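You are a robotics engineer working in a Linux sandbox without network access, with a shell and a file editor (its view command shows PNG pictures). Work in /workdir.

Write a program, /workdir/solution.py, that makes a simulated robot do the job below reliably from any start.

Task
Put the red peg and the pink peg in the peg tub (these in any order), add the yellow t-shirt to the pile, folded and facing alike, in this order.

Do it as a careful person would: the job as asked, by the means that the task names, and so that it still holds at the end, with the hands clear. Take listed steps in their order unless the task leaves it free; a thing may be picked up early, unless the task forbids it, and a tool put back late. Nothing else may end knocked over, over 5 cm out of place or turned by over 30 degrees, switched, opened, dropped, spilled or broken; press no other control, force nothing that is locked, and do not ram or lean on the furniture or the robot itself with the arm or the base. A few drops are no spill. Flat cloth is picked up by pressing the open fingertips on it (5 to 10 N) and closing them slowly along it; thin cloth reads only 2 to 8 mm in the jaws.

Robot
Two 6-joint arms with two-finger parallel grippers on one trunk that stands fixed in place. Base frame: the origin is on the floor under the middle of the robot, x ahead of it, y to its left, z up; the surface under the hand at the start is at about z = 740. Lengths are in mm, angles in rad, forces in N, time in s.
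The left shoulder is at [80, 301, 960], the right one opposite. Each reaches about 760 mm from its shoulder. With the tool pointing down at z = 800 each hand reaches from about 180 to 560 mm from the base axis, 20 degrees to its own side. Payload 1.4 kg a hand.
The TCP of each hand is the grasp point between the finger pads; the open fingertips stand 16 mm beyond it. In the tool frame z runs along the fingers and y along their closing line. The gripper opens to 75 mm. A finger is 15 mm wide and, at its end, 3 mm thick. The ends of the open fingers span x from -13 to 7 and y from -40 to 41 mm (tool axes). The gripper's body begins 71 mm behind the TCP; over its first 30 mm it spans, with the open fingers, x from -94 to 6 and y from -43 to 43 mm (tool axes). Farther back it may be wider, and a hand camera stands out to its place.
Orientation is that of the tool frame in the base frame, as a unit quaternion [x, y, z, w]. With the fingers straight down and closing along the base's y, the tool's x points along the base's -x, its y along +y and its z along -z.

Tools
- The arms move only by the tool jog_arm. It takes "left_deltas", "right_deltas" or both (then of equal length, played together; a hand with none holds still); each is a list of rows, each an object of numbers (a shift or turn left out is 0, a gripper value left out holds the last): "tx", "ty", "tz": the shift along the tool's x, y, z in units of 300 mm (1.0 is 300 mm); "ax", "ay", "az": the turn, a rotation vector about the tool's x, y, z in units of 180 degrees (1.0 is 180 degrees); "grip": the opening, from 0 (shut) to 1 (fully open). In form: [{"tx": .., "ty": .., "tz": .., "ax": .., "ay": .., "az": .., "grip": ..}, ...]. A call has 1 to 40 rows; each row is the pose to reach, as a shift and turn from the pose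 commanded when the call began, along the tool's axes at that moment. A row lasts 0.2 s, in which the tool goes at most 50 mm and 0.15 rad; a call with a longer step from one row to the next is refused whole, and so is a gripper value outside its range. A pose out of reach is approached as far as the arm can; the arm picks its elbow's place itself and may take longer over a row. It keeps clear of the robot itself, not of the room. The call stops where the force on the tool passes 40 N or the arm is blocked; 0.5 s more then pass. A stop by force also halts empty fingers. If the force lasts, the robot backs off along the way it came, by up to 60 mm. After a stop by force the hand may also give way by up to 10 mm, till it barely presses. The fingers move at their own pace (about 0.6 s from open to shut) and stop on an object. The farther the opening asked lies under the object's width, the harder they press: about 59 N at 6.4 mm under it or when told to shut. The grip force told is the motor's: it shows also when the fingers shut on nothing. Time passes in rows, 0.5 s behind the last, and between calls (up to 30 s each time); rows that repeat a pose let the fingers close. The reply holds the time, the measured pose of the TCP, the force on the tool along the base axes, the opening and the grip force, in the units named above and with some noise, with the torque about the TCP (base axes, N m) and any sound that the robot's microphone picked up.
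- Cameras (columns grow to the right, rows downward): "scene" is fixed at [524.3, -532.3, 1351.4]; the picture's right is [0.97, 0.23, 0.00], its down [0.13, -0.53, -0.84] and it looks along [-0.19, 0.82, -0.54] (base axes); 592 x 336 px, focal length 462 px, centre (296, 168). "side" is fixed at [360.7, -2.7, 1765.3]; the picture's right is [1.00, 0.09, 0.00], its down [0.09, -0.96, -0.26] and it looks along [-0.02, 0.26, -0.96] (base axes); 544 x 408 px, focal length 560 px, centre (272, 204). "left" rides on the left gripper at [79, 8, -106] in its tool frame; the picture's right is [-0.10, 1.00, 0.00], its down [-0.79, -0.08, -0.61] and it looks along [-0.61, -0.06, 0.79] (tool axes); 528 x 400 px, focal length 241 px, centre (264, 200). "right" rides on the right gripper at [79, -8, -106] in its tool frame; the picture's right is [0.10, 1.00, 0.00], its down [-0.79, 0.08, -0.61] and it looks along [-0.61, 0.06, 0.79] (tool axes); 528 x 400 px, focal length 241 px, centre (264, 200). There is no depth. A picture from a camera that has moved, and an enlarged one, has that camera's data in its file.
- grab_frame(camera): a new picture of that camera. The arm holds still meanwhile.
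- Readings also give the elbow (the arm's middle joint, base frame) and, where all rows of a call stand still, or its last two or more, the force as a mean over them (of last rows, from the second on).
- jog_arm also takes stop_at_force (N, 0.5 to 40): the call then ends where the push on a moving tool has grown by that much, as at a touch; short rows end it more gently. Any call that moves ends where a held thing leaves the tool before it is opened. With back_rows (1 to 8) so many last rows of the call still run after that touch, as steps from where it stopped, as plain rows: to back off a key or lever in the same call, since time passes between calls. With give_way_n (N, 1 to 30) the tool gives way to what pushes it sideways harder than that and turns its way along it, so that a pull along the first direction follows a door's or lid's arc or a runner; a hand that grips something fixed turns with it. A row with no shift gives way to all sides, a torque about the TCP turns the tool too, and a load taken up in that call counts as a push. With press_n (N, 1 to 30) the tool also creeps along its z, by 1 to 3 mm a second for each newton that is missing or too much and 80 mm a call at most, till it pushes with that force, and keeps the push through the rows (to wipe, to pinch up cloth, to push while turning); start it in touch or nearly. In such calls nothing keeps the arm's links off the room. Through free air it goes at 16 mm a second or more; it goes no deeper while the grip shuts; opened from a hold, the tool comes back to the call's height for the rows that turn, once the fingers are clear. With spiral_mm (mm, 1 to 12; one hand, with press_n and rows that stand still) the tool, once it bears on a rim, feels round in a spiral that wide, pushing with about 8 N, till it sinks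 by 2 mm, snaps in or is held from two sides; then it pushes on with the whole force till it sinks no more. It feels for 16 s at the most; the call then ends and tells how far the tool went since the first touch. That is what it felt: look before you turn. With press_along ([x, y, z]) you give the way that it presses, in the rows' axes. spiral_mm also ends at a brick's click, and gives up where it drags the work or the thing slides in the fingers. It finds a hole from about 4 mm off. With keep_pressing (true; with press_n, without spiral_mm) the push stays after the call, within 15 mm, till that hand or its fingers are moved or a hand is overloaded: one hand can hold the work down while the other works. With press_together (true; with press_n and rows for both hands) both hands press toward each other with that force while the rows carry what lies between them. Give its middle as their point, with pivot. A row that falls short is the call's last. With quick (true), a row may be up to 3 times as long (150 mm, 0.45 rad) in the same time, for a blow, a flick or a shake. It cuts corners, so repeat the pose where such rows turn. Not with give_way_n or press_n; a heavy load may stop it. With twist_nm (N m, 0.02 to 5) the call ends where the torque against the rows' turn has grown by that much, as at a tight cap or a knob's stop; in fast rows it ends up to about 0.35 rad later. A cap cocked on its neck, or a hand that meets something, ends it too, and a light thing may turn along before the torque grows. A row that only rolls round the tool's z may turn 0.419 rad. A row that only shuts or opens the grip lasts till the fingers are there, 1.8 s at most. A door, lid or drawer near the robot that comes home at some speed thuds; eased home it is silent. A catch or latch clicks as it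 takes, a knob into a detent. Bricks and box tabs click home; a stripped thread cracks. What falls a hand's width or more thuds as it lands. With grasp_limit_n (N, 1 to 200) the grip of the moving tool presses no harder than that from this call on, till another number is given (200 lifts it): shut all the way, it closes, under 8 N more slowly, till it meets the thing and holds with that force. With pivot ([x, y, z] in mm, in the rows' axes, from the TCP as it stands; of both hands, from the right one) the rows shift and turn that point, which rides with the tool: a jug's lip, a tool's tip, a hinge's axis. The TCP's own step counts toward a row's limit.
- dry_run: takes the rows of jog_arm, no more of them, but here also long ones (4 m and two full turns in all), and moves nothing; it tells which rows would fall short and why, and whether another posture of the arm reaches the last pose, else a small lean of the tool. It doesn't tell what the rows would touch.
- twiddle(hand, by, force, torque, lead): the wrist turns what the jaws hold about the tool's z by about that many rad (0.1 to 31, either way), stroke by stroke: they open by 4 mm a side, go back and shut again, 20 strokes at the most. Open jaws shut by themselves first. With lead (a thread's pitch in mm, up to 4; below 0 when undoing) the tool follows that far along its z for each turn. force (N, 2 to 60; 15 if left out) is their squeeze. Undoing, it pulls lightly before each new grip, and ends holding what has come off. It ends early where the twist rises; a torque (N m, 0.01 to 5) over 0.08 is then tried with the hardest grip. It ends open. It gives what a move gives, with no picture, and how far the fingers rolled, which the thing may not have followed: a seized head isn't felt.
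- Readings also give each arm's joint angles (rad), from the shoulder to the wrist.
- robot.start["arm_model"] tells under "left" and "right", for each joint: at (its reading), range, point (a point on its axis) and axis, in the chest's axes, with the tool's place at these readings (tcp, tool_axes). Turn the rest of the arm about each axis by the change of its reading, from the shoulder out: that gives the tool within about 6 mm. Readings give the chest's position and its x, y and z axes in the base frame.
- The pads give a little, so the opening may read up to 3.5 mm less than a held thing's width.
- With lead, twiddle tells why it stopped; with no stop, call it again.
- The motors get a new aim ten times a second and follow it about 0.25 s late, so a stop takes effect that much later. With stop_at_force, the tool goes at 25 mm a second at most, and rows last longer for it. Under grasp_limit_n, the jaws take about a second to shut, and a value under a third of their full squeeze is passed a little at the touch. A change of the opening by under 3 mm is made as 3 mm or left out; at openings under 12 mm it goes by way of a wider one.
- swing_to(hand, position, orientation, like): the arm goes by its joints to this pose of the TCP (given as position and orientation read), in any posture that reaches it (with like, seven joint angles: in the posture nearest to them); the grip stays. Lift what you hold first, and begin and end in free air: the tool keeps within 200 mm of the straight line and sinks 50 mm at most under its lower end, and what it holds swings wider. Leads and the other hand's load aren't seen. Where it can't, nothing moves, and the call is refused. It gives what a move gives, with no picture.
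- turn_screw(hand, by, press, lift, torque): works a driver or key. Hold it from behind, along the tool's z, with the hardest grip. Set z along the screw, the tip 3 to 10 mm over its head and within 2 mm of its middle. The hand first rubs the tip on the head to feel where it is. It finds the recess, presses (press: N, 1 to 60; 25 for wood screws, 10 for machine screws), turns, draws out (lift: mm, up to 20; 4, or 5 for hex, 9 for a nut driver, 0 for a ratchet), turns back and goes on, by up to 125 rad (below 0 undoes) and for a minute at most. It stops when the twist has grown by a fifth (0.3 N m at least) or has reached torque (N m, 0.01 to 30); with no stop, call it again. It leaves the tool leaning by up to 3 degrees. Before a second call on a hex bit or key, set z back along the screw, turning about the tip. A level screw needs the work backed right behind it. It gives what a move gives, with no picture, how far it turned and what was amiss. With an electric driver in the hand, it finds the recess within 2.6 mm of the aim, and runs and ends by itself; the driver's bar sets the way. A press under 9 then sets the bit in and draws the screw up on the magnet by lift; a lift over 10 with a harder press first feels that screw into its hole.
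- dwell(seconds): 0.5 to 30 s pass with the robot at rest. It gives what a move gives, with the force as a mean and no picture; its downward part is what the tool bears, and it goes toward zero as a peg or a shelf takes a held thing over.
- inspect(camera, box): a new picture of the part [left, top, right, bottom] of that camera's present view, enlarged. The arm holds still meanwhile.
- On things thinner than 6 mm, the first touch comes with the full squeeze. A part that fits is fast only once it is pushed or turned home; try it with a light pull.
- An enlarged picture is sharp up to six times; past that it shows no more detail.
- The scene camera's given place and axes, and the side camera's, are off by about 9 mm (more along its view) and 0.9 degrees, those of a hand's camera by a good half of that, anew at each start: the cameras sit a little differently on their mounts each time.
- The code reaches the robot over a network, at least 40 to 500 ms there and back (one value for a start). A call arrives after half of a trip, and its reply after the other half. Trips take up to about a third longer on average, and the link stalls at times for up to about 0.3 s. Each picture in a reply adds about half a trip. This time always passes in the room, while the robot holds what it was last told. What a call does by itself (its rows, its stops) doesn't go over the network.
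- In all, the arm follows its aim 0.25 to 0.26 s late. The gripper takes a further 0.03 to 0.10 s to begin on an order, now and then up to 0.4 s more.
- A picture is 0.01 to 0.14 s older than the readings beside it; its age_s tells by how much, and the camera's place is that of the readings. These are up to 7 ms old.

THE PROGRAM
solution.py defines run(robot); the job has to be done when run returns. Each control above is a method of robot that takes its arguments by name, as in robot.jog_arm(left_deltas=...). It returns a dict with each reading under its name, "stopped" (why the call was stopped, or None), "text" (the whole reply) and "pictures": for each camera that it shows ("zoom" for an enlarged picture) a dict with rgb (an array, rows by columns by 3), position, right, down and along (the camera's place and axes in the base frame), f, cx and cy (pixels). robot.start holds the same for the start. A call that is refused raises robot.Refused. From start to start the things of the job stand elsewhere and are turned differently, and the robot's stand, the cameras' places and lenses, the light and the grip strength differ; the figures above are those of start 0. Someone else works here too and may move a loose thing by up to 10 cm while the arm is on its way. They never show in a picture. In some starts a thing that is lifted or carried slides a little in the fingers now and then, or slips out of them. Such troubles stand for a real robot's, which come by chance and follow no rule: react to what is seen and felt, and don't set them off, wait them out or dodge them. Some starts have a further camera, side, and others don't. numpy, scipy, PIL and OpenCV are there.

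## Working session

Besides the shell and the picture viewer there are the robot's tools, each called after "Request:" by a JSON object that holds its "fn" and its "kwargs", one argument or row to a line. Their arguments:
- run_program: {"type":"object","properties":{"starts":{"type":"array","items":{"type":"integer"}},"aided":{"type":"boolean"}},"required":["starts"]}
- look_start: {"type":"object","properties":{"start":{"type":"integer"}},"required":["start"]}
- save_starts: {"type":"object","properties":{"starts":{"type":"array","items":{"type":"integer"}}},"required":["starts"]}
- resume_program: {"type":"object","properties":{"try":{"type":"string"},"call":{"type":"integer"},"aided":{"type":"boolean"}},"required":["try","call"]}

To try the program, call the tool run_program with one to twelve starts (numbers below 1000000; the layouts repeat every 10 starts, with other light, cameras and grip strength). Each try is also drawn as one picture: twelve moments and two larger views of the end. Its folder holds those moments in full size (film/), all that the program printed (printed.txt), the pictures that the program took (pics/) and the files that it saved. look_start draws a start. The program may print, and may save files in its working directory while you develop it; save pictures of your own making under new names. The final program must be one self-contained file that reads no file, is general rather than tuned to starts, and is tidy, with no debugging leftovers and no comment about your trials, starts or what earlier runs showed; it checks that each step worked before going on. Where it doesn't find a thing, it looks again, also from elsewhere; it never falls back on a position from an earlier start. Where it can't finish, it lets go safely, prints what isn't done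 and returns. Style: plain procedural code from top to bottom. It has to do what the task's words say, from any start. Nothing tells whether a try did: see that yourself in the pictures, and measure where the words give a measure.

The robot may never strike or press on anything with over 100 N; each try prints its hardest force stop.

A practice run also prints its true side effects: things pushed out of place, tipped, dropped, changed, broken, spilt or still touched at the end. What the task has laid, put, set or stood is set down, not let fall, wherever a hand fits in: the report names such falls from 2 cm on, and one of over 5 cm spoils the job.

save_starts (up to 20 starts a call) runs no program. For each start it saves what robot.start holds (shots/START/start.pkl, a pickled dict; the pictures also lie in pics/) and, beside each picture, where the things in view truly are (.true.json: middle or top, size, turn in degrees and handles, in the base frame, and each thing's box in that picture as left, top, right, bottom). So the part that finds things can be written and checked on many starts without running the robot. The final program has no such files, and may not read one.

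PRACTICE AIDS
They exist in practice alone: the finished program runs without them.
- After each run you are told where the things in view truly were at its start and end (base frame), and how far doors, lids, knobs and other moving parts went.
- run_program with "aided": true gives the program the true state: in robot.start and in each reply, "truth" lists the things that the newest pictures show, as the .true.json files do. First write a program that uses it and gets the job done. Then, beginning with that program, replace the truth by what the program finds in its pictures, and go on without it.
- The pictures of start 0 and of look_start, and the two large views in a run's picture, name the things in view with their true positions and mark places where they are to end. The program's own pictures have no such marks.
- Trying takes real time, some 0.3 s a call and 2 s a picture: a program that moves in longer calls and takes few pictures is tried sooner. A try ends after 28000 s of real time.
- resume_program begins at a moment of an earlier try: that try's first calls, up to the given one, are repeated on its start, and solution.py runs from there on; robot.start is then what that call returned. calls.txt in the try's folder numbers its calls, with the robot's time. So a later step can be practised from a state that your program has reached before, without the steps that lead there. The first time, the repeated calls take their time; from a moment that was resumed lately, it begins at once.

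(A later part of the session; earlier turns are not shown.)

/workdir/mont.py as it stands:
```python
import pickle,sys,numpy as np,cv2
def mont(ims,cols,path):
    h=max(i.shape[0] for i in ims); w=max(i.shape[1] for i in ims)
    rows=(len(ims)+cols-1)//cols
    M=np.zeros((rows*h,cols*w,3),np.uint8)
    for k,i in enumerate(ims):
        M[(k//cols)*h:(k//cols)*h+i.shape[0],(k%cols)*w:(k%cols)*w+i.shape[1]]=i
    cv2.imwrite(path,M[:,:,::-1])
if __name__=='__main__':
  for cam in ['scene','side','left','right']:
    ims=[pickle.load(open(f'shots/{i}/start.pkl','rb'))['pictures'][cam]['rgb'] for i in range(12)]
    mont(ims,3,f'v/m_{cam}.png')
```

```bash
cd /workdir && cat src/c_see.py src/d_pegs.py
```

```text
# ---------------------------------------------------------------- pictures

def camera_pose(view, fix=None):
    """The place and axes of a view's camera; a hand's camera with its arm's correction."""
    if view["link"] is None:
        return view["place"], view["axes"]
    fix = arms[view["camera"]]["fix"] if fix is None else fix
    tip, R = corrected(view["link"], fix)
    return tip + R @ (view["place"] + fix[9:12] - TIP), R @ rotation(fix[6:9]) @ view["axes"]


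def project(view, points):
    place, axes = camera_pose(view)
    d = (points - place) @ axes
    return d[..., :2] / np.maximum(d[..., 2:], 1e-3) * view["f"] + view["centre"]


def on_plane(view, pixels, z, fix=None):
    """Where the pixels' rays meet the height z, and about how many mm a pixel spans there."""
    place, axes = camera_pose(view, fix)
    rays = np.c_[(pixels - view["centre"]) / view["f"], np.ones(len(pixels))] @ axes.T
    down = np.maximum(-rays[:, 2], 0.02)
    depth = (place[2] - z) / down
    span = depth * np.sqrt(np.linalg.norm(rays, axis=1) / down) / view["f"]
    return place[:2] + rays[:, :2] * depth[:, None], span


def hand_mask(view, opening):
    """The pixels of a hand camera that its own gripper covers."""
    mask = np.zeros(view["rgb"].shape[:2], np.uint8)
    tip, R = corrected(view["link"], arms[view["camera"]]["fix"])
    half = opening / 2
    parts = [[(x, s * y, z) for s in (-1, 1) for x, y, z in ((8, 70, -64), (-94, 70, -100), (20, 60, -90))]]
    for s in (-1, 1):
        parts.append([(x, s * (half + y), z) for x, y, z in
                      ((8, -2, 17), (8, 6, 17), (10, -3, -68), (10, 30, -52), (-35, -3, -68), (-14, -2, 17))])
    for part in parts:
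        corners = project(view, tip + (np.array(part) - TIP) @ R.T)
        cv2.fillConvexPoly(mask, cv2.convexHull(np.clip(corners, -3000, 3000).astype(np.int32)), 1)
    return mask > 0


def table_colour(view):
    """The colour of the bare table in this camera, which serves as its white."""
    grid = np.mgrid[260:740:10, -250:620:10].reshape(2, -1).T
    u, v = project(view, np.c_[grid, np.full(len(grid), TABLE)]).astype(int).T
    rows, columns = view["rgb"].shape[:2]
    inside = (u >= 0) & (u < columns) & (v >= 0) & (v < rows)
    colours = cv2.blur(view["rgb"], (3, 3))[v[inside], u[inside]] + 1.0
    colours = colours[(colours.min(1) > 0.6 * colours.max(1)) & (colours.max(1) < 250)]
    if len(colours) < 30:
        return np.array([1.03, 1.0, 0.85])
    colours = colours[colours.sum(1) >= np.median(colours.sum(1))]
    return np.median(colours / colours[:, 1:2], axis=0)


def colour_labels(rgb, white):
    image = cv2.GaussianBlur(rgb.astype(np.float32), (0, 0), 0.7) / white + 4
    a, b = np.log(image[..., 0] / image[..., 1]), np.log(image[..., 2] / image[..., 1])
    chroma, hue, light = np.hypot(a, b), np.degrees(np.arctan2(b, a)), image.max(2)
    labels = np.where(chroma < 0.38, BARE, OTHER).astype(np.uint8)
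    for label, least, first, last in ((OTHER, 0.2, -160, -115), (YELLOW, 0.38, -100, -65), (GREEN, 0.5, -165, -125),
                                      (RED, 0.38, -25, 14), (PINK, 0.25, 20, 50), (BLUE, 0.3, 115, 170)):
        labels[(chroma > least) & (hue > first) & (hue < last)] = label
    labels[light < 0.22 * np.percentile(light, 80)] = UNKNOWN
    return labels


def as_view(camera, picture):
    view = {"camera": camera, "rgb": picture["rgb"], "f": picture["f"], "link": None,
            "centre": np.array([picture["cx"], picture["cy"]]), "place": np.array(picture["position"], float),
            "axes": np.array([picture["right"], picture["down"], picture["along"]], float).T}
    if camera in HANDS:
        R = from_quaternion(now[camera + "_orientation"])
        view.update(link=chain(camera, joints(camera)), axes=R.T @ view["axes"],
                    place=(view["place"] - now[camera + "_position"]) @ R)
    if camera not in whites:
        whites[camera] = table_colour(view)
    view["labels"] = colour_labels(view["rgb"], whites[camera])
    if camera in HANDS:
        view["labels"][hand_mask(view, now[camera + "_grip_width"])] = UNKNOWN
    return view


def look(camera):
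    if camera in HANDS:
        now.update(robot.dwell(seconds=0.5))
    reply = robot.grab_frame(camera=camera)
    seen(reply)  #dev
    return as_view(camera, reply["pictures"][camera])


def viewpoint(hand, place, yaw, height):
    """The pose at this height from which the hand's camera has a place in clear view."""
    for tilt in np.arange(0, 50, 3.0):
        R = tool(yaw, tilt, outward(hand, place))
        camera, ray = R @ (CAMERA - TIP), R @ CLEAR_VIEW
        tip = at(place[:2] - camera[:2] - ray[:2] * (TABLE + 15 - height - camera[2]) / ray[2], height)
        if can_reach(hand, tip, R):
            return tip, R
    raise Failed(f"the {hand} hand cannot look at {np.round(place[:2])}")


def look_from_above(hand, place, yaw, height):
    go(hand, *viewpoint(hand, place, yaw, height), 75.0 if arms[hand]["opening"] else None)
    return look(hand)


def top_view(view, frame, box, z):
    """The labels on a 1 mm grid over box = (first u, last u, first v, last v) of a frame, at height z."""
    uv = np.moveaxis(np.mgrid[box[0]:box[1], box[2]:box[3]], 0, -1) + 0.5
    xy = to_base(frame, uv)
    pixels = project(view, np.dstack([xy, np.full(xy.shape[:2], z)])) - 0.5
    return cv2.remap(view["labels"], np.clip(pixels, -9, 9000).astype(np.float32), None, cv2.INTER_NEAREST)


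def blobs(mask, bridge):
    """The connected parts of a mask, gaps and holes closed, as arrays of grid points; largest first."""
    kernel = cv2.getStructuringElement(cv2.MORPH_ELLIPSE, (bridge, bridge))
    closed = cv2.morphologyEx(mask.astype(np.uint8), cv2.MORPH_CLOSE, kernel)
    found = []
    for contour in cv2.findContours(closed, cv2.RETR_EXTERNAL, cv2.CHAIN_APPROX_SIMPLE)[0]:
        if cv2.contourArea(contour) > 150:
            found.append(np.argwhere(cv2.drawContours(np.zeros_like(closed), [contour], 0, 1, -1)) + 0.5)
    return sorted(found, key=len, reverse=True)


def rectangle(points):
    """The smallest rectangle round the points, as (x, y, angle of its length, length, width)."""
    (x, y), (a, b), angle = cv2.minAreaRect(points.astype(np.float32))
    return np.array([x, y, wrap(angle + (90 if b > a else 0), 180), max(a, b), min(a, b)])


def find_things(view, label, z, bridge):
    """The patches of one colour on the table, as arrays of base (x, y)."""
    box = (180, 860, -260, 740)
    labels = top_view(view, np.zeros(3), box, z)
    return [points + [box[0], box[2]] for points in blobs(labels == label, bridge)]


def cloth_edge(view, most):
    """Pixels along which yellow meets the bare table."""
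    labels, near = view["labels"], np.ones((3, 3), np.uint8)
    yellow, bare = (labels == YELLOW).astype(np.uint8), (labels == BARE).astype(np.uint8)
    yellow = cv2.morphologyEx(yellow, cv2.MORPH_OPEN, np.ones((5, 5), np.uint8))
    edge = (yellow & cv2.dilate(bare, near)) | (bare & cv2.dilate(yellow, near))
    edge &= cv2.erode((labels == YELLOW).astype(np.uint8) | bare, np.ones((5, 5), np.uint8), borderValue=0)
    pixels = np.argwhere(edge)[:, ::-1] + 0.5
    return pixels[np.linspace(0, len(pixels) - 1, min(most, len(pixels))).astype(int)]


# ---------------------------------------------------------------- finding the shirt, calibration

def search_shirt(views):
    """The flat shirt's frame, roughly, from any views: the placing of the outline that covers most yellow."""
    box, cell = (40, 940, -500, 700), 10
    votes = 0
    for view in views:
        labels = top_view(view, np.zeros(3), box, CLOTH)
        votes = votes + cv2.resize((labels == YELLOW) - 0.5 * (labels == BARE), None, fx=1 / cell, fy=1 / cell,
                                   interpolation=cv2.INTER_AREA)
    best, middle = (0.0, None), np.array([225.0, 0.0])
    for angle in range(-180, 180, 5):
        shape = to_base(np.array([320, 320, angle]), OUTLINE - middle) / cell
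        mask = cv2.fillPoly(np.zeros((64, 64), np.float32), [shape[:, ::-1].round().astype(np.int32)], 1)
        score = cv2.filter2D(np.clip(votes, -1, 1), -1, mask / mask.sum(), borderType=cv2.BORDER_CONSTANT)
        if score.max() > best[0]:
            place = (np.array(np.unravel_index(score.argmax(), score.shape)) + 0.5) * cell + [box[0], box[2]]
            best = score.max(), np.r_[place - unit(angle) * middle[0], angle]
    return best[1] if best[0] > 0.5 else None


def shirt_edge(view, frame, most):
    """The cloth's edge pixels that lie near the outline in this frame, and are seen sharply."""
    pixels = cloth_edge(view, 2000)
    points, span = on_plane(view, pixels, CLOTH)
    pixels = pixels[(np.abs(offsets(to_frame(frame, points), OUTLINE)) < 25 + 15 * span) & (span < 3.2)]
    return pixels[np.linspace(0, len(pixels) - 1, min(most, len(pixels))).astype(int)]


def fit_shirt(views, frame, keep=None):
    """The shirt's frame fitted to the edges seen, and the share of them that it explains."""
    points = np.vstack([on_plane(v, shirt_edge(v, frame, 300), CLOTH)[0] for v in views])
    if keep is not None:
        points = points[keep(to_frame(frame, points))]
    if len(points) < 40:
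        return frame, 0.0
    frame = robust_fit(lambda f: offsets(to_frame(f, points), OUTLINE), frame, np.array([50, 50, 15]),
                       (30, 20, 12, 8, 5, 3, 3))
    return frame, float(np.mean(np.abs(offsets(to_frame(frame, points), OUTLINE)) < 7))


def find_fingertips(views):
    """The open fingertips in the tool frame and in the picture: they alone stay dark in all views."""
    light = np.max([cv2.GaussianBlur(v["rgb"].max(2) / np.percentile(v["rgb"].max(2), 80), (0, 0), 0.7)
                    for v in views], axis=0)
    points = np.array([[5.5, -40.2, 16], [5.5, 40.2, 16]])
    d = (points - views[0]["place"]) @ views[0]["axes"]
    found = []
    for u, v in (d[:, :2] / d[:, 2:] * views[0]["f"] + views[0]["centre"] - 25).astype(int):
        patch = light[v:v + 55, u:u + 50]
        dark = patch < (np.percentile(patch, 3) + np.percentile(patch, 80)) / 2
        _, parts, sizes, _ = cv2.connectedComponentsWithStats(dark.astype(np.uint8))
        rows, columns = np.nonzero(parts == 1 + sizes[1:, cv2.CC_STAT_AREA].argmax())
        found.append((u + columns[rows <= rows.min() + 1].mean() + 0.5, v + rows.min()))
    return points, np.array(found)


def calibration_views(frame):
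    """Each hand looks at the shirt from high up and from where it will later work."""
    views = {}
    x, y = to_base(frame, (225, 0)) - [225, 0]
    for hand, s in SIDE.items():
        views[hand] = []
        for dx, dy, z, yaw, tilt, toward in ((60, 160, 990, -15, 10, None), (190, 110, 990, -90, 14, None),
                                             (270, 210, 860, 10, 22, 10), (170, 60, 920, 45, 10, None),
                                             (60, -90, 860, -55, 27, -55)):
            tip = np.array([max(x + dx, 300), np.clip(y, -50, 110) + s * dy, z])
            go(hand, tip, reaching(hand, tip, s * yaw, tilt, None if toward is None else s * toward), 75.0)
            views[hand].append(look(hand))
        rest(hand)
    return views


def calibrate(views, frame):
    """Fit the joints' zero errors, the cameras' mounts and the shirt's frame so that all views agree."""
    edges = {h: [shirt_edge(v, frame, 90) for v in views[h]] for h in HANDS}
    tips = {h: find_fingertips(views[h]) for h in HANDS}

    def misfits(x):
        found = []
        for hand, fix in zip(HANDS, x[:24].reshape(2, 12)):
            for view, pixels in zip(views[hand], edges[hand]):
                points, span = on_plane(view, pixels, CLOTH, fix)
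                found.append(offsets(to_frame(x[24:], points), OUTLINE) / (0.6 * span + 0.25))
            view = views[hand][0]
            d = (tips[hand][0] - view["place"] - fix[9:12]) @ rotation(fix[6:9]) @ view["axes"]
            found.append(np.tile((d[:, :2] / d[:, 2:] * view["f"] + view["centre"] - tips[hand][1]).ravel(), 12))
        return found

    spread = np.repeat([0.012, 0.04, 0.008, 4.5], 3)
    x = robust_fit(lambda x: np.concatenate(misfits(x)), np.r_[np.zeros(24), frame],
                   np.r_[spread, spread, 30, 30, 8], (20, 12, 8, 5, 3, 2, 2, 2))
    errors = [np.median(np.abs(e)) for e in misfits(x) if len(e) > 20]
    say("calibration", np.round(errors, 1), x[24:].round(1), np.degrees(x[:6]).round(1), np.degrees(x[12:18]).round(1))  #dev
    if len(errors) < 9 or np.mean(np.array(errors) < 3) < 0.85:
        return None
    for hand, fix in zip(HANDS, x[:24].reshape(2, 12)):
        arms[hand]["fix"] = fix
        arms[hand]["aim"] = corrected(chain(hand, arms[hand]["q"]), fix)
    return x[24:]


def find_shirt_and_calibrate():
    views = [as_view(camera, picture) for camera, picture in robot.start["pictures"].items()]
    rest(*HANDS)
    for attempt in range(3):
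        frame = search_shirt(views)
        if frame is not None:
            frame = calibrate(calibration_views(fit_shirt(views, frame)[0]), fit_shirt(views, frame)[0])
        if frame is not None:
            return frame
        views = [look("scene")]
        for hand, s in SIDE.items():
            views.append(look_from_above(hand, np.array([440 + 30 * attempt, 80 + s * 80]), -s * 70, 1000))
            rest(hand)
    raise Failed("the flat yellow t-shirt was not found")


# ---------------------------------------------------------------- pegs

PEG_HEIGHT = 16.0
TUB_RIM = TABLE + 35
PILE_TOP = TABLE + 42
SEARCH_PLACES = ((360, 310), (600, 450), (380, 500), (540, 220), (380, 60), (560, -60), (560, 620))


def nearest(candidates, near):
    return min(candidates, key=lambda c: np.linalg.norm(c[:2] - near[:2])) if candidates else None


def is_whole(view, thing, z):
    """Whether nothing hides the border of a rectangle."""
    length, width = int(thing[3] / 2) + 6, int(thing[4] / 2) + 6
    return np.mean(top_view(view, thing[:3], (-length, length, -width, width), z) == UNKNOWN) < 0.02


def see_peg(view, colour, near, z=TABLE + PEG_HEIGHT / 2, shortest=62):
    """The peg of this colour as a rectangle along its middle line, or None."""
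    pegs = []
    for points in find_things(view, colour, z, 9):
        frame = np.r_[points.mean(0), wrap(heading(np.linalg.eigh(np.cov(points.T))[1][:, 1]), 180)]
        u, v = to_frame(frame, points).T
        if shortest < np.ptp(u) < 110 and np.ptp(v) < 36:
            pegs.append(np.r_[to_base(frame, ((u.min() + u.max()) / 2, 0)), frame[2], np.ptp(u), np.ptp(v)])
    return nearest(pegs, near)


def see_tub(view, near):
    """The tub's rim as a rectangle, or None."""
    tubs = [rectangle(points) for points in find_things(view, GREEN, TUB_RIM, 13) if len(points) > 5000]
    return nearest([t for t in tubs if 100 < t[3] < 175 and 60 < t[4] < 125 and t[1] > -100], near)


def see_pile(view, near):
    """The top of the pile as a rectangle, or None."""
    piles = [rectangle(points) for points in find_things(view, BLUE, PILE_TOP - 10, 25) if len(points) > 12000]
    return nearest([p for p in piles if p[3] < 290 and p[4] < 260], near)


def search(name, see, near, yaw, z, height):
    """Look where a thing is expected, then from other places, till it lies wholly in view."""
    places = [near] + list(SEARCH_PLACES)
    for attempt in range(14):
        if not places:
            break
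        place = np.array(places.pop(0), float)
        try:
            view = look_from_above("left", place, yaw + (0, 30, -30)[attempt % 3], height)
        except Failed:
            continue
        found = see(view, near)
        if found is not None and is_whole(view, found, z) and np.linalg.norm(found[:2] - place[:2]) < 70:
            return view, found
        if found is None and attempt == 0:
            found = see(look("scene"), near)
        if found is not None:
            places.insert(0, found)
    raise Failed(f"the {name} was not found")


def find_tub(near):
    return search("peg tub", see_tub, near, 70, TUB_RIM, 940)


def find_pile(near):
    return search("pile", see_pile, near, 10, PILE_TOP, 1010)


def release_pose(tub, across):
    """The pose for letting go of a peg in the tub: as low as the fingers fit in over its near wall."""
    out = outward("left", tub)
    side = unit(tub[2] + 90) * np.sign(unit(tub[2] + 90) @ unit(out))
    place, choices = tub[:2] + side * across, []
    for off in (0, -15, 15, -28, 28):
        for yaw in (tub[2] + off - 180, tub[2] + off, tub[2] + off + 180):
            if not -60 <= yaw - out <= 108:
                continue
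            try:
                R = reaching("left", at(place, TABLE + 20), yaw)
            except Failed:
                continue
            roll = np.degrees(np.arctan2(R[:2, 2] @ side, -R[2, 2]))
            pitch = np.degrees(np.arcsin(-R[2, 0]))
            gap = 44 + across - 14 * np.cos(np.radians(roll))
            z = max(TABLE + 8 + 11 * abs(R[2, 1]) + 0.6 * max(pitch - 24, 0),
                    TUB_RIM + 2 + 14 * np.sin(np.radians(roll)) - gap * np.tan(np.radians(70 - max(roll, 0))))
            choices.append((z + 0.15 * abs(off) + 0.2 * abs(pitch), at(place, z), yaw, pitch))
    if not choices:
        raise Failed("the peg tub is out of reach")
    return min(choices, key=lambda c: c[0])[1:]


def holds_peg():
    return 6 < now["left_grip_width"] < 30


def pick_peg(name, colour, near, pitch, pile):
    """Take the peg by its middle, the tool pitched as it will be in the tub as far as there is room."""
    for _ in range(4):
        view, peg = search(name, lambda view, near: see_peg(view, colour, near), near, 0, TABLE, 900)
        floor = TABLE
        if np.all(np.abs(to_frame(pile, peg)) < pile[3:] / 2):
            floor = PILE_TOP
            peg = nearest([p for p in (see_peg(view, colour, peg, floor + PEG_HEIGHT / 2, 45), peg) if p is not None][:1], peg)
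        for tilt in np.arange(min(pitch, 24), -25, -8):
            grip = at(peg[:2] + unit(peg[2]) * tilt / 10, floor + 4)
            try:
                R = reaching("left", grip + UP * 45, peg[2], tilt, peg[2])
            except Failed:
                R = reaching("left", grip + UP * 45, peg[2])
            path = [(at(grip, 860), reaching("left", at(grip, 860), peg[2]), 36.0), (grip + UP * 45, R, None)]
            if is_clear({"left": path + [(grip, R, None)]}):
                break
        else:
            raise Failed(f"the {name} is out of reach")
        move({"left": path}, step=(40, 20))
        near, again = peg, see_peg(look("left"), colour, peg, floor + PEG_HEIGHT / 2, 40)
        say(name, peg.round(), None if again is None else again.round())  #dev
        if again is not None and np.all(np.abs(to_frame(peg, again)) < (22, 7)) and abs(wrap(again[2] - peg[2], 180)) < 14:
            break
    grip[:2] += unit(peg[2] + 90) * (0 if again is None else np.clip(to_frame(peg, again)[1], -7, 7))
    if move({"left": [(grip + UP * 24, R, None), (grip, R, None)]}, step=7):
        settle(["left"], 6)
        move({"left": [(None, None, 0.0)]}, grasp_limit_n=25)
    move({"left": [(grip + UP * 25, None, None), (at(grip, PILE_TOP + 45), path[0][1], None)]}, step=25)
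    return peg, holds_peg()


def place_peg(tub, across, pile):
    """Carry the peg round the pile to the tub, see that the tub is still there, and set the peg down in it."""
    for _ in range(3):
        tip, yaw, _ = release_pose(tub, across)
        above = at(tip[:2] - unit(outward("left", tip)) * 25, TUB_RIM + 65)
        corner = np.array([min(tip[0], pile[0] + 170), min(tip[1], pile[1] - 130), PILE_TOP + 45])
        way = [corner, above] if arms["left"]["aim"][0][0] < corner[0] - 60 else [above]
        path = [(p, reaching("left", p, yaw + outward("left", p) - outward("left", above)), None) for p in way]
        if not move({"left": path}, step=35) or not holds_peg():
            return tub
        labels = top_view(look("left"), tub[:3], (-60, 60, -36, 36), TUB_RIM - 8)
        say("tub", tub.round(), np.bincount(labels.ravel(), minlength=8))  #dev
        if np.mean(labels == GREEN) > 0.2 and np.mean(labels == BARE) < 0.1:
            break
        tub = find_tub(tub)[1]
    tip, yaw, _ = release_pose(tub, across)
    R = reaching("left", tip + UP * 5, yaw)
    over = at(tip[:2] - unit(outward("left", tip)) * 6, TUB_RIM + 25)
    move({"left": [(over, reaching("left", over, yaw), None), (tip, R, None)]}, step=(15, 8))
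    settle(["left"], 8)
    move({"left": [(None, None, now["left_grip_width"] + 10), (None, None, None),
                   (tip - R[:, 2] * 12 + UP * 25, None, None), (above, reaching("left", above, yaw), None)]},
         step=20, grasp_limit_n=200)
    return tub


def is_in_tub(view, colour, tub):
    return (top_view(view, tub[:3], (-66, 66, -42, 42), TABLE + 20) == colour).sum() > 120


def put_pegs_in_tub(pile):
    """Gives the names of the pegs that are not in the tub."""
    pegs = {"red peg": (RED, 16), "pink peg": (PINK, -2)}
    view, tub = find_tub(np.array(SEARCH_PLACES[1], float))
    for name, (colour, across) in pegs.items():
        peg = np.array(SEARCH_PLACES[0], float)
        for _ in range(5):
            if is_in_tub(view, colour, tub):
                break
            peg, held = pick_peg(name, colour, peg, release_pose(tub, across)[2], pile)
            if held:
                view, tub = find_tub(place_peg(tub, across, pile))
    return [name for name, (colour, _) in pegs.items() if not is_in_tub(view, colour, tub)]
```

```bash
cd /workdir && cat src/e_cloth.py src/z_dev.py src/x3.py mk.sh; cat rr.py vv.py pv.py mock.py
```

```text
# ---------------------------------------------------------------- handling cloth

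V = dict(half=94, cuff_w=36, hem_w=40, out=5, bulge=16, comb=30, low=14, push=10, fold_w=44, length=234,  #dev
         carry_w=60, carry_out=8, lay_tilt=28, lay_z=22, unroll=45, hem_comb=15)  #dev


def press_down(grips, floor):
    """Set the open fingertips on the cloth. grips gives each hand's (middle, tool, opening)."""
    for _ in range(2):
        move({h: [(at(p, floor + 45), R, w), (at(p, floor + 16), R, w)] for h, (p, R, w) in grips.items()}, step=(35, 10))
        settle(grips)
        move({h: [(at(p, floor), R, w), (at(p, floor - 1), R, w, V["push"])] for h, (p, R, w) in grips.items()}, step=6)
        if all(np.linalg.norm(pose(h)[0][:2] - grips[h][0]) < 9 for h in grips):
            break


def pinch(edges, floor=CLOTH):
    """Pinch up the cloth at its edge. edges gives each hand's (point outside the edge, way in, tool, opening).

    The inner finger stays where it came down while the outer one sweeps the edge toward it.
    Gives for each hand the place where that inner finger took hold.
    """
    press_down({h: (p + way * w / 2, R, w) for h, (p, way, R, w) in edges.items()}, floor)
    holds = {h: pose(h)[0][:2] + way * w / 2 for h, (p, way, R, w) in edges.items()}
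    paths = {}
    for hand, (_, way, _, w) in edges.items():
        start = arms[hand]["aim"][0]
        paths[hand] = [(start + at(way * part * w / 2, 0), None, opening, V["push"])
                       for part, opening in ((0.25, 0.85 * w), (0.5, 0.62 * w), (0.75, 0.4 * w), (1.0, 0.0), (1.0, 0.0))]
    move(paths, grasp_limit_n=200)
    return holds


def holds_cloth(hand):
    return now[hand + "_grip_width"] > 0.4


def over_fold(reach, bulge, count=4):
    """The way of a held edge over its fold line, as (distance past the line, height), the cloth hanging slack."""
    part = np.linspace(-1, 1, 2 * count + 1)[1:]
    return np.c_[part * reach, (1 - np.abs(part)) * (reach + 4 * bulge * np.abs(part))]


def survey(frame, spread):
    """Both hands look at the shirt from above, each at its own side."""
    paths = {}
    for hand, s in SIDE.items():
        tip, R = viewpoint(hand, to_base(frame, (spread[0], s * spread[1])), frame[2] - s * 85, 985)
        paths[hand] = [(at(arms[hand]["aim"][0], max(arms[hand]["aim"][0][2], 850)), None, None), (tip, R, 75.0)]
    move(paths)
    return [look(hand) for hand in HANDS]


def look_at_shirt(frame, middle, hand="left"):
    return look_from_above(hand, to_base(frame, middle), frame[2] - SIDE[hand] * 85, 1000)


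def yellow_outline(views, frame, z):
    """The largest patch of yellow, as points of a frame."""
    box = (-120, 560, -330, 330)
    votes = sum((labels == YELLOW) * 1.0 - (labels == BARE) for labels in (top_view(v, frame, box, z) for v in views))
    found = blobs(cv2.morphologyEx((votes > 0).astype(np.uint8), cv2.MORPH_OPEN, np.ones((5, 5), np.uint8)), 9)
    if not found:
        raise Failed("the yellow t-shirt is lost from view")
    return found[0] + [box[0], box[2]]


def border(points, axis, sign, first, last):
    """The patch's border on one side along an axis, for each mm across from first to last."""
    across = np.floor(points[:, 1 - axis]).astype(int)
    found = [(k + 0.5, sign * (sign * points[across == k, axis]).max()) for k in range(int(first), int(last), 2) if (across == k).any()]
    if len(found) < 3:
        raise Failed("the yellow t-shirt does not lie as expected")
    return np.array(found)


# ---------------------------------------------------------------- folding

def fold_side(frame, s, goal, half):
    """Take cuff and hem corner on side s, draw the shirt to the goal frame, and fold that side over."""
    near, far = ("left", "right") if s > 0 else ("right", "left")
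    room = to_base(frame, HEM_CORNER * [1, s])[0] + 10 - STAND
    swing = max(55, np.degrees(np.arccos(np.clip(room / 127, 0, 1))))
    yaws = {near: frame[2] - s * 8, far: frame[2] + s * swing}
    ways = {h: unit(yaws[h] - s * 90) for h in HANDS}
    cuff = to_base(frame, (CUFF_CORNER + [-3, V["out"] - 3]) * [1, s])
    corner = to_base(frame, (HEM_CORNER + [1, 7 - swing / 5]) * [1, s]) - ways[far] * V["out"]
    edges = {near: (cuff, ways[near], reaching(near, at(cuff, CLOTH + 70), yaws[near], 6, yaws[near]), V["cuff_w"]),
             far: (corner, ways[far], tool(yaws[far], 27), V["hem_w"])}
    move({h: [(at(p + way * w / 2, CLOTH + 85), R, w)] for h, (p, way, R, w) in edges.items()})
    holds = {h: to_frame(frame, p) for h, p in pinch(edges).items()}
    say("holds", holds, [now[h + "_grip_width"] for h in HANDS])  #dev

    paths, steps = {}, [10]
    for hand in HANDS:
        u, v = holds[hand]
        reach = s * v - half
        low = V["low"] + (4 if s > 0 else 0) + (6 if hand == far else 0)
        places = [at(to_base(frame, (u, v)), CLOTH + 8), at(to_base(goal, (u, v)), CLOTH + 8)]
        for past, height in over_fold(reach - 3, V["bulge"]):
            places.append(at(to_base(goal, (u, s * (half + 3 - past))), CLOTH + max(height + 3, low if past > 0 else 8)))
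        parts = np.r_[0, 0, np.linspace(0, 1, len(places) - 1)[1:]]
        if hand == near:
            tools = [edges[near][2]] + [reaching(near, p, yaws[near] - s * 6 * k, 8) for p, k in zip(places[1:], parts[1:])]
        else:
            tools = [tool(yaws[far] + s * (72 - swing) * k, 27 + 13 * min(1, 2 * k)) for k in parts]
        paths[hand] = [(p, R, None) for p, R in zip(places, tools)]
    say("clear", is_clear(paths))  #dev
    move(paths, step=[10, 14] + [24] * 6 + [16, 12])
    say("laid", [now[h + "_grip_width"] for h in HANDS])  #dev
    onward = at(unit(goal[2] - s * 90), 0)
    paths = {}
    for hand, comb in ((near, V["comb"]), (far, V["hem_comb"])):
        tip = arms[hand]["aim"][0]
        yaw = heading(-arms[hand]["aim"][1][:2, 0])
        places = [tip + onward * comb, tip + onward * comb + UP * 35 - at(unit(goal[2]), 0) * (15 if hand == near else 0)]
        places.append(at(places[-1], 840) + (onward * 80 if hand == far else -onward * 60))
        paths[hand] = [(None, None, 24.0), (None, None, None)] + [
            (p, reaching(hand, p, yaws[near] - s * 6, 8) if hand == near else None, None) for p in places]
    move(paths, step=[40, 40, 15, 20, 40])


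def measure_strip(frame):
    """The frame of the shirt with both sides folded in, and its points in that frame."""
    view = look_at_shirt(frame, (225, 0))
    points = yellow_outline([view], frame, CLOTH + 4)
    sides = [border(points, 1, s, 30, 400) for s in (1, -1)]
    count = min(map(len, sides))
    slope, offset = np.polyfit(sides[0][:count, 0], (sides[0][:count, 1] + sides[1][:count, 1]) / 2, 1)
    hem = np.median(border(points, 0, -1, offset - 60, offset + 60)[:, 1])
    strip = np.r_[to_base(frame, (hem, offset + slope * hem)), frame[2] + np.degrees(slope)]
    say("strip", strip.round(1), "edges", sides[0][::18, 1].round(), sides[1][::18, 1].round())  #dev
    return strip, to_frame(strip, to_base(frame, points))


def fold_in_half(frame, points):
    """Lay the hem on the shoulders."""
    way, edges, w = unit(frame[2]), {}, V["fold_w"]
    for hand, s in SIDE.items():
        v = s * max(s * np.median(border(points, 1, s, 10, 45)[:, 1]) - 24, 58)
        u = np.median(border(points, 0, -1, v - 8, v + 8)[:, 1])
        edges[hand] = (to_base(frame, (u - V["out"] - 1, v)), way, tool(frame[2] - s * 88, 30), w)
    move({h: [(at(p + way * w / 2, 850), R, w)] for h, (p, way, R, w) in edges.items()})
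    holds = {h: to_frame(frame, p) for h, p in pinch(edges, CLOTH + 1).items()}
    say("holds", holds, [now[h + "_grip_width"] for h in HANDS])  #dev
    held = np.mean([u for u, v in holds.values()])
    length = np.percentile(points[:, 0], 99.8)
    place = lambda hand, u, height: at(to_base(frame, (u, holds[hand][1])), CLOTH + height)
    move({h: [(place(h, held, z), None, None) for z in (20, 210)] for h in HANDS}, step=(10, 25))
    seen_points = yellow_outline([look(h) for h in HANDS], frame, CLOTH + 3)
    neck = np.percentile(seen_points[np.abs(seen_points[:, 1]) < 75, 0], 99.8)
    say("length", length, "neck", neck, "held", held)  #dev
    neck = np.clip(neck, held + 260, held + 335)
    fold, reach = neck - V["length"], length - held - V["length"] - 9
    paths = {}
    for hand, s in SIDE.items():
        paths[hand] = []
        for past, height in over_fold(reach, V["bulge"])[3:]:
            tip = place(hand, fold + past, max(height + 14, 26))
            yaw = frame[2] - s * (88 - 20 * past / reach)
            paths[hand].append((tip, reaching(hand, tip, yaw, 30 + 6 * past / reach, yaw + s * 35 * past / reach), None))
    say("clear", is_clear(paths))  #dev
    move(paths, step=(25, 25, 25, 20, 14))
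    say("laid", [now[h + "_grip_width"] for h in HANDS])  #dev
    paths = {}
    for hand, s in SIDE.items():
        tip, R = arms[hand]["aim"]
        ahead = tip + at(way * V["comb"], -4)
        R = reaching(hand, ahead + UP * 30, frame[2] - s * 64, 36, frame[2] - s * 30)
        paths[hand] = [(None, None, 26.0), (None, None, None), (ahead, R, None), (ahead + UP * 30, R, None),
                       (ahead + at(unit(frame[2] + s * 125) * 90, 80), R, None)]
    move(paths, step=[40, 40, 15, 20, 40])
    return np.r_[to_base(frame, (fold, 0)), frame[2]]


def measure_bundle(frame):
    """The frame of the folded shirt, at the middle of its fold, and its points in that frame."""
    points = yellow_outline([look_at_shirt(frame, (115, 0))], frame, CLOTH + 8)
    fold = np.median(border(points, 0, -1, -40, 40)[:, 1])
    sides = [border(points, 1, s, fold + 20, fold + 190) for s in (1, -1)]
    count = min(map(len, sides))
    slope, offset = np.polyfit(sides[0][:count, 0], (sides[0][:count, 1] + sides[1][:count, 1]) / 2, 1)
    bundle = np.r_[to_base(frame, (fold, offset + slope * fold)), frame[2] + np.degrees(slope)]
    say("bundle", bundle.round(1), "length", points[:, 0].max() - fold, "edges", sides[0][::14, 1].round(), sides[1][::14, 1].round())  #dev
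    return bundle, to_frame(bundle, to_base(frame, points))


def lay_on_pile(frame, points, pile):
    """Lift the folded shirt by its fold, turn it round in the air, and lay it face up on the pile."""
    way, w = unit(frame[2]), V["carry_w"]
    edge = to_base(frame, (-V["carry_out"], 0))
    R = reaching("left", at(edge + way * w / 2, CLOTH + 45), frame[2] - 90, 0, frame[2] - 90)
    go("left", at(edge + way * w / 2, 850), R, w)
    hold = pinch({"left": (edge, way, R, w)}, CLOTH + 3)["left"]
    length = np.percentile(points[:, 0], 99.5)
    hanging = length - to_frame(frame, hold)[0]
    say("hanging", hanging, now["left_grip_width"])  #dev
    top = PILE_TOP + hanging + 35
    path = []
    for ahead, height in ((0, 20), (25, 90), (50, 170), (50, top - CLOTH)):
        tip = at(hold + way * ahead, CLOTH + height)
        path.append((tip, reaching("left", tip, frame[2] - 90, min(20, height / 8)), None))
    move({"left": path}, step=(10, 25, 25, 25))
    devlook("scene", "side")  #dev
    start, along = path[-1][0], unit(pile[2])
    far = pile[:2] + along * length / 2
    end = at(far + along * 15, top)
    path = []
    for part in np.linspace(0, 1, 9)[1:]:
        tip = start + (end - start) * part
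        tip -= at(unit(outward("left", tip)) * 40 * np.sin(np.pi * part), 0)
        toward = outward("left", tip) + (pile[2] - outward("left", tip)) * part ** 3
        path.append((tip, reaching("left", tip, frame[2] - 90 + part * (pile[2] - frame[2] + 180), 20 + 8 * part, toward), None))
    move({"left": path}, step=25)
    devlook("scene", "side")  #dev
    path = []
    for past, height in over_fold(hanging, 30)[3:]:
        tip = at(far - along * past + along * 15 * (1 - past / hanging), PILE_TOP + max(height + 8, V["lay_z"]))
        path.append((tip, reaching("left", tip, pile[2] + 90, V["lay_tilt"], pile[2]), None))
    move({"left": path}, step=(20, 20, 20, 16, 12))
    devlook("scene", "side")  #dev
    tip = path[-1][0]
    back = tip - at(along * V["unroll"], -8)
    move({"left": [(tip + UP * 8, None, 45.0), (None, None, None), (back, tool(pile[2] + 90, 10, pile[2]), None),
                   (back + UP * 60, None, None)]}, step=(40, 40, 12, 25))

import time, pickle, traceback
T0=time.time(); LOG=open('log.txt','w',buffering=1); NP=[0]; TRUTH={}
np.set_printoptions(suppress=True,linewidth=200)
import builtins
def say(*a): builtins.print(*a,file=LOG)
print=say
def trace(paths):
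    import sys
    s=f"  {sys._getframe(2).f_code.co_name}:{sys._getframe(2).f_lineno} t={now['time']} r={time.time()-T0:.0f}"
    for h in paths:
        p=pose(h)[0]; s+=f" |{h[0]} {p.round().astype(int)} e{(p-arms[h]['aim'][0]).round().astype(int)} F{np.round(now[h+'_force']).astype(int)} w{now[h+'_grip_width']}"
    say(s,now['stopped'] or '')
    for l in now['text'].split('\n'):
        if l and not l.startswith(('time','left_','right_','chest','left joints','right joints','truth','stops so far','stopped')): say('    >',l[:300])
def seen(reply):
    for t in reply.get('truth',[]): TRUTH[t['name']]=t
_as_view=as_view
def as_view(camera,picture):
    v=_as_view(camera,picture); NP[0]+=1
    c,R=camera_pose(v); pickle.dump(dict(v,place=c,axes=R,link=None,raw={k:v[k] for k in('place','axes','link')},truth=dict(TRUTH)),open(f'view{NP[0]:03d}_{camera}.pkl','wb')); say(f'  view{NP[0]:03d}_{camera}')
    return v
def shirt_truth():
    t=TRUTH.get('yellow t-shirt')
    if t: say('   truth',np.array(t['own_corners']).astype(int).tolist(),t['neck'],t['top_z'])
def run(the_robot):
    global robot
    robot=the_robot; seen(robot.start)
    try: main()
    except Exception: say(traceback.format_exc())
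def devlook(*cams):
    for c in cams:
        if c in robot.start['pictures']: seen(robot.grab_frame(camera=c))
    shirt_truth()
def start_number():
    import os,re
    m=re.search(r'start(\d+)',os.getcwd()); say('cwd',os.getcwd())
    return int(m.group(1)) if m else int(sum(robot.start['left_position'])*10)
def main():
    set_up_arms()
    n=start_number()
    V.update([dict(),dict(cuff_w=30,hem_w=32,fold_w=38,carry_w=50,comb=20),dict(comb=0,hem_comb=0,bulge=24,carry_w=70,lay_tilt=14)][n%3]); say(n,V)
    frame=find_shirt_and_calibrate()
    pile=find_pile(np.array(SEARCH_PLACES[2],float))[1]; say('pile',pile.round())
    rest('left')
    goal=np.array([max(245,frame[0]-18),max(0,frame[1]-105),0])
    fold_side(frame,-1,goal,V['half']); rest(*HANDS)
    views=[look_at_shirt(goal,(225,150)),look_at_shirt(goal,(225,0))]
    frame,share=fit_shirt(views,goal,lambda p:p[:,1]>-40); shirt_truth()
    e=border(yellow_outline(views[1:],frame,CLOTH+4),1,-1,10,420); say('goal',goal,'frame',frame.round(1),share,'fold',e[::20,1].round())
    rest('left')
    fold_side(frame,1,frame,V['half']); rest(*HANDS)
    strip,points=measure_strip(frame); shirt_truth(); rest('left')
    frame=fold_in_half(strip,points); rest(*HANDS)
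    frame,points=measure_bundle(frame); shirt_truth()
    lay_on_pile(frame,points,pile)
    look_from_above('left',pile,10,1010); rest('left'); devlook('scene','side'); say(TRUTH.get('yellow t-shirt'))
#!/bin/sh
cd /workdir/src && cat a_head.py b_arm.py c_see.py d_pegs.py $(ls e_*.py 2>/dev/null) z_dev.py $1 > ../solution.py && python3 -m py_compile ../solution.py
import sys,glob,pickle,cv2,numpy as np,re
from mont import mont
# rr.py cols mm_per_px x0,x1,y0,y1,z run marker...   (marker: text of a log line; takes the view just before it; '$' = last view)
def rect(v,box,res):
    x0,x1,y0,y1,z=box; X,Y=np.meshgrid(np.arange(x1,x0,-res),np.arange(y1,y0,-res),indexing='ij')
    d=(np.dstack([X,Y,X*0+z])-v['place'])@v['axes']; p=d[...,:2]/np.maximum(d[...,2:],1e-3)*v['f']+v['centre']-.5
    im=cv2.remap(v['rgb'],np.clip(p,-9,9000).astype('f4'),None,cv2.INTER_CUBIC)
    g=200/max(1,np.percentile(im.max(2),90)); im=np.clip(im*g,0,255).astype('u1')
    for x in range(int(x0//50+1)*50,int(x1),50):
        for y in range(int(y0//50+1)*50,int(y1),50): cv2.circle(im,(int((y1-y)/res),int((x1-x)/res)),1,(0,0,255) if y else (255,0,0),-1)
    return im
def views(d,marker):
    last=None; out=[]
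    for l in open(d+'/log.txt'):
        m=re.match(r'\s+(view\d+_(left|right))',l)
        if m: last=m.group(1)
        elif last and l.startswith(marker): out.append(last)
    return [last] if marker=='$' else out
if __name__=='__main__':
    cols=int(sys.argv[1]); res=float(sys.argv[2]); box=eval(sys.argv[3]); ims=[]
    for m in sys.argv[5:]:
        for d in sorted(sum((glob.glob(f'runs/{r}*') for r in sys.argv[4].split(',')),[])):
            for n in views(d,m):
                v=pickle.load(open(f'{d}/{n}.pkl','rb')); b=box
                if box[0]<0:
                    p=[float(a) for a in re.search(r'^pile \[(.*)\]',open(d+'/log.txt').read(),re.M).group(1).split()]; b=(p[0]+box[0],p[0]+box[1],p[1]+box[2],p[1]+box[3],box[4])
                im=rect(v,b,res)
                if box[0]<0:
                    c,s=np.cos(np.radians(p[2])),np.sin(np.radians(p[2])); q=np.array([(-114,-94),(114,-94),(114,94),(-114,94)])@[[c,s],[-s,c]]+p[:2]
                    cv2.polylines(im,[np.c_[(b[3]-q[:,1])/res,(b[1]-q[:,0])/res].astype('i4')],True,(255,0,255),1)
                cv2.putText(im,d[5:].replace('_start',' s')+' '+n[4:7],(4,14),0,.5,(255,255,255)); ims.append(im)
    mont(ims,cols,'v/p.png'); print(len(ims))
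import sys,glob,pickle,cv2,numpy as np
from mont import mont
# vv.py cols scale mode(r raw,l labels,b both) run/viewNNN ...
PAL=np.array([(0,0,0),(190,190,190),(240,220,0),(0,170,0),(230,0,0),(255,120,220),(0,80,255),(120,70,20)],'u1')
cols=int(sys.argv[1]); sc=float(sys.argv[2]); mode=sys.argv[3]; ims=[]
for p in sys.argv[4:]:
    r,n=p.split('/')
    for f in sorted(glob.glob(f'runs/{r}/view{n}_*.pkl')):
        v=pickle.load(open(f,'rb'))
        for im in ([v['rgb']] if mode=='r' else [PAL[v['labels']]] if mode=='l' else [v['rgb'],PAL[v['labels']]]):
            im=cv2.resize(np.ascontiguousarray(im),None,fx=sc,fy=sc,interpolation=cv2.INTER_AREA if sc<1 else cv2.INTER_CUBIC)
            cv2.putText(im,f[5:-4].replace('_start',' s').replace('/view',' '),(4,14),0,0.5,(255,255,255),1); ims.append(im)
mont(ims,cols,'v/p.png'); print(len(ims))
import sys,glob,cv2,numpy as np
from mont import mont
# pv.py rundir cols scale pattern...
d=sys.argv[1]; cols=int(sys.argv[2]); sc=float(sys.argv[3])
fs=[]
for p in sys.argv[4:]: fs+=sorted(glob.glob(f'runs/{d}*/{p}.png' if '/' in p else f'runs/{d}*/pics/{p}.png'))
fs=[f for f in fs if '/pics/000_' not in f or '000' in ''.join(sys.argv[4:])]
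ims=[]
for f in fs:
    im=cv2.resize(cv2.imread(f),None,fx=sc,fy=sc,interpolation=cv2.INTER_CUBIC if sc>1 else cv2.INTER_AREA)
    cv2.putText(im,f.split('/')[1][:14]+' '+f.split('/')[-1][:-4],(4,14),0,0.5,(255,255,255),1)
    ims.append(im[:,:,::-1])
mont(ims,cols,'v/p.png'); print(len(ims))
import pickle,sys,os,numpy as np,cv2,time
os.makedirs('/tmp/w',exist_ok=True); os.chdir('/tmp/w'); sys.path.insert(0,'/workdir')
import solution as S
from scipy.spatial.transform import Rotation as Rot
class Mock:
    def __init__(s,i):
        s.start=pickle.load(open(f'/workdir/shots/{i}/start.pkl','rb')); s.t=0; s.shapes=[]; s.minx=999; s.held=3
    def init(s):
        s.q={h:S.joints(h) for h in S.HANDS}; s.c={h:S.chain(h,s.q[h])[:2] for h in S.HANDS}; s.g={h:75 for h in S.HANDS}
    def reply(s):
        r=dict(time=round(s.t,1),stopped=None,text='')
        for h in S.HANDS:
            q=np.zeros(7); q[S.arms[h]['used']]=S.arms[h]['q'] if 0 else s.q[h]; p,R=S.chain(h,s.q[h])[:2]
            r.update({h+'_joint angles':q,h+'_position':p,h+'_orientation':Rot.from_matrix(R).as_quat(),h+'_force':[0,0,0],h+'_grip_width':max(s.g[h],s.held)})
        return r
    def jog_arm(s,**k):
        n=0
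        for h in S.HANDS:
            rows=k.get(h+'_deltas')
            if not rows: continue
            assert len(rows)<=40; n=len(rows); p0,R0=s.c[h]; lp,lR=p0,R0
            for r in rows:
                p=p0+R0@np.array([r['tx'],r['ty'],r['tz']])*300; R=R0@S.rotation(np.array([r['ax'],r['ay'],r['az']])*np.pi)
                assert np.linalg.norm(p-lp)<=50 and np.linalg.norm(S.rotation_vector(R@lR.T))<=.15; assert 0<=r['grip']<=1
                lp,lR=p,R; s.g[h]=r['grip']*75
                cam=p+R@S.CAMERA
                if cam[2]<900 and cam[0]<186: S.say('   !! camera',h,cam.round(),p.round())
            s.c[h]=(p,R); s.last[h]=True
        s.t+=n*.2+.5; return s.reply()
    def dwell(s,seconds): s.t+=seconds; return s.reply()
    def dry_run(s,**k): return dict(text='ok')
    def grab_frame(s,camera):
        p=s.start['pictures'][camera]
        if camera not in S.HANDS: return dict(pictures={camera:p})
        R0=S.from_quaternion(s.start[camera+'_orientation']); t,R=S.chain(camera,s.q[camera])[:2]; T=R@R0.T
        o=dict(p,position=t+T@(np.array(p['position'])-s.start[camera+'_position']),**{k:T@p[k] for k in('right','down','along')})
        v=dict(link=None,place=o['position'],axes=np.array([o['right'],o['down'],o['along']]).T,f=p['f'],centre=np.array([p['cx'],p['cy']]))
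        im=np.full(p['rgb'].shape,160,'u1')
        for poly,z,col in s.shapes: cv2.fillPoly(im,[np.clip(S.project(v,np.c_[poly,np.full(len(poly),z)]),-5000,5000).round().astype('i4')],col)
        o['rgb']=im; return dict(pictures={camera:o})
def setup(i):
    m=S.robot=Mock(i); S.whites.clear(); S.now.clear(); S.set_up_arms(); m.init(); m.last={}
    S.SAG=S.SAG*0; S.whites.update(left=np.ones(3),right=np.ones(3))
    for h in S.HANDS: S.restart_from_reading(h)
    tr=S.trace
    def trace(paths):
        for h in paths: m.q[h]=S.arms[h]['q']
        S.now.update(m.reply())
        s=f"  {sys._getframe(2).f_code.co_name}:{sys._getframe(2).f_lineno} t={S.now['time']}"
        for h in paths: p,R=S.pose(h); s+=f" |{h[0]} {p.round().astype(int)} tilt {np.degrees(np.arccos(-R[2,2])):.0f} q3 {m.q[h][2]:.2f}"
        S.say(s)
    S.trace=trace
    return m
Y=(220,190,40)
def box(a,b,c,d): return np.array([(a,c),(b,c),(b,d),(a,d)],float)
if __name__=='__main__':
  S.say=lambda *a: print(*a)
  for x0,yc,pile in ((259,150,(397,542,14)),(200,50,(351,433,-11)),(245,100,(403,548,0))):
    m=setup(0); S.rest(*S.HANDS); frame=np.array([x0,yc,0.]); goal=np.array([max(245,frame[0]-18),max(0,frame[1]-105),0])
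    try:
        S.fold_side(frame,-1,goal,94); S.rest(*S.HANDS); S.fold_side(goal,1,goal,94); S.rest(*S.HANDS)
        m.shapes=[(S.to_base(goal,box(0,449,-92,92)),746,Y)]
        strip,points=S.measure_strip(goal); S.rest('left')
        m.shapes=[(S.to_base(goal,box(150,335,-92,92)),746,Y)]
        f=S.fold_in_half(strip,points); S.rest(*S.HANDS)
        m.shapes=[(S.to_base(f,box(0,235,-92,92)),746,Y)]
        f,points=S.measure_bundle(f); S.lay_on_pile(f,points,np.array(pile+(220,185),float))
    except S.Failed:
        import traceback; traceback.print_exc()
```

```bash
cd /workdir && python3 rr.py 4 1.0 -170,190,-170,170,795 015 '$'; ls runs/015_start31 runs/015_start31/pics | head -80
```

```text
9
runs/015_start31:
calls.txt
film
film.png
log.txt
pics
printed.txt
solution.py
view001_scene.pkl
view002_right.pkl
view003_left.pkl
view004_side.pkl
view005_left.pkl
view006_left.pkl
view007_left.pkl
view008_left.pkl
view009_left.pkl
view010_right.pkl
view011_right.pkl
view012_right.pkl
view013_right.pkl
view014_right.pkl
view015_left.pkl
view016_left.pkl
view017_left.pkl
view018_left.pkl
view019_left.pkl
view020_right.pkl
view021_left.pkl
view022_left.pkl

runs/015_start31/pics:
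000_left.json
000_left.png
000_right.json
000_right.png
000_scene.json
000_scene.png
000_side.json
000_side.png
005_left.json
005_left.png
008_left.json
008_left.png
012_left.json
012_left.png
015_left.json
015_left.png
019_left.json
019_left.png
024_right.json
024_right.png
028_right.json
028_right.png
031_right.json
031_right.png
035_right.json
035_right.png
039_right.json
039_right.png
044_left.json
044_left.png
060_left.json
060_left.png
064_left.json
064_left.png
087_left.json
087_left.png
104_left.json
104_left.png
106_right.json
106_right.png
115_left.json
115_left.png
124_scene.json
124_scene.png
125_side.json
125_side.png
127_scene.json
127_scene.png
```

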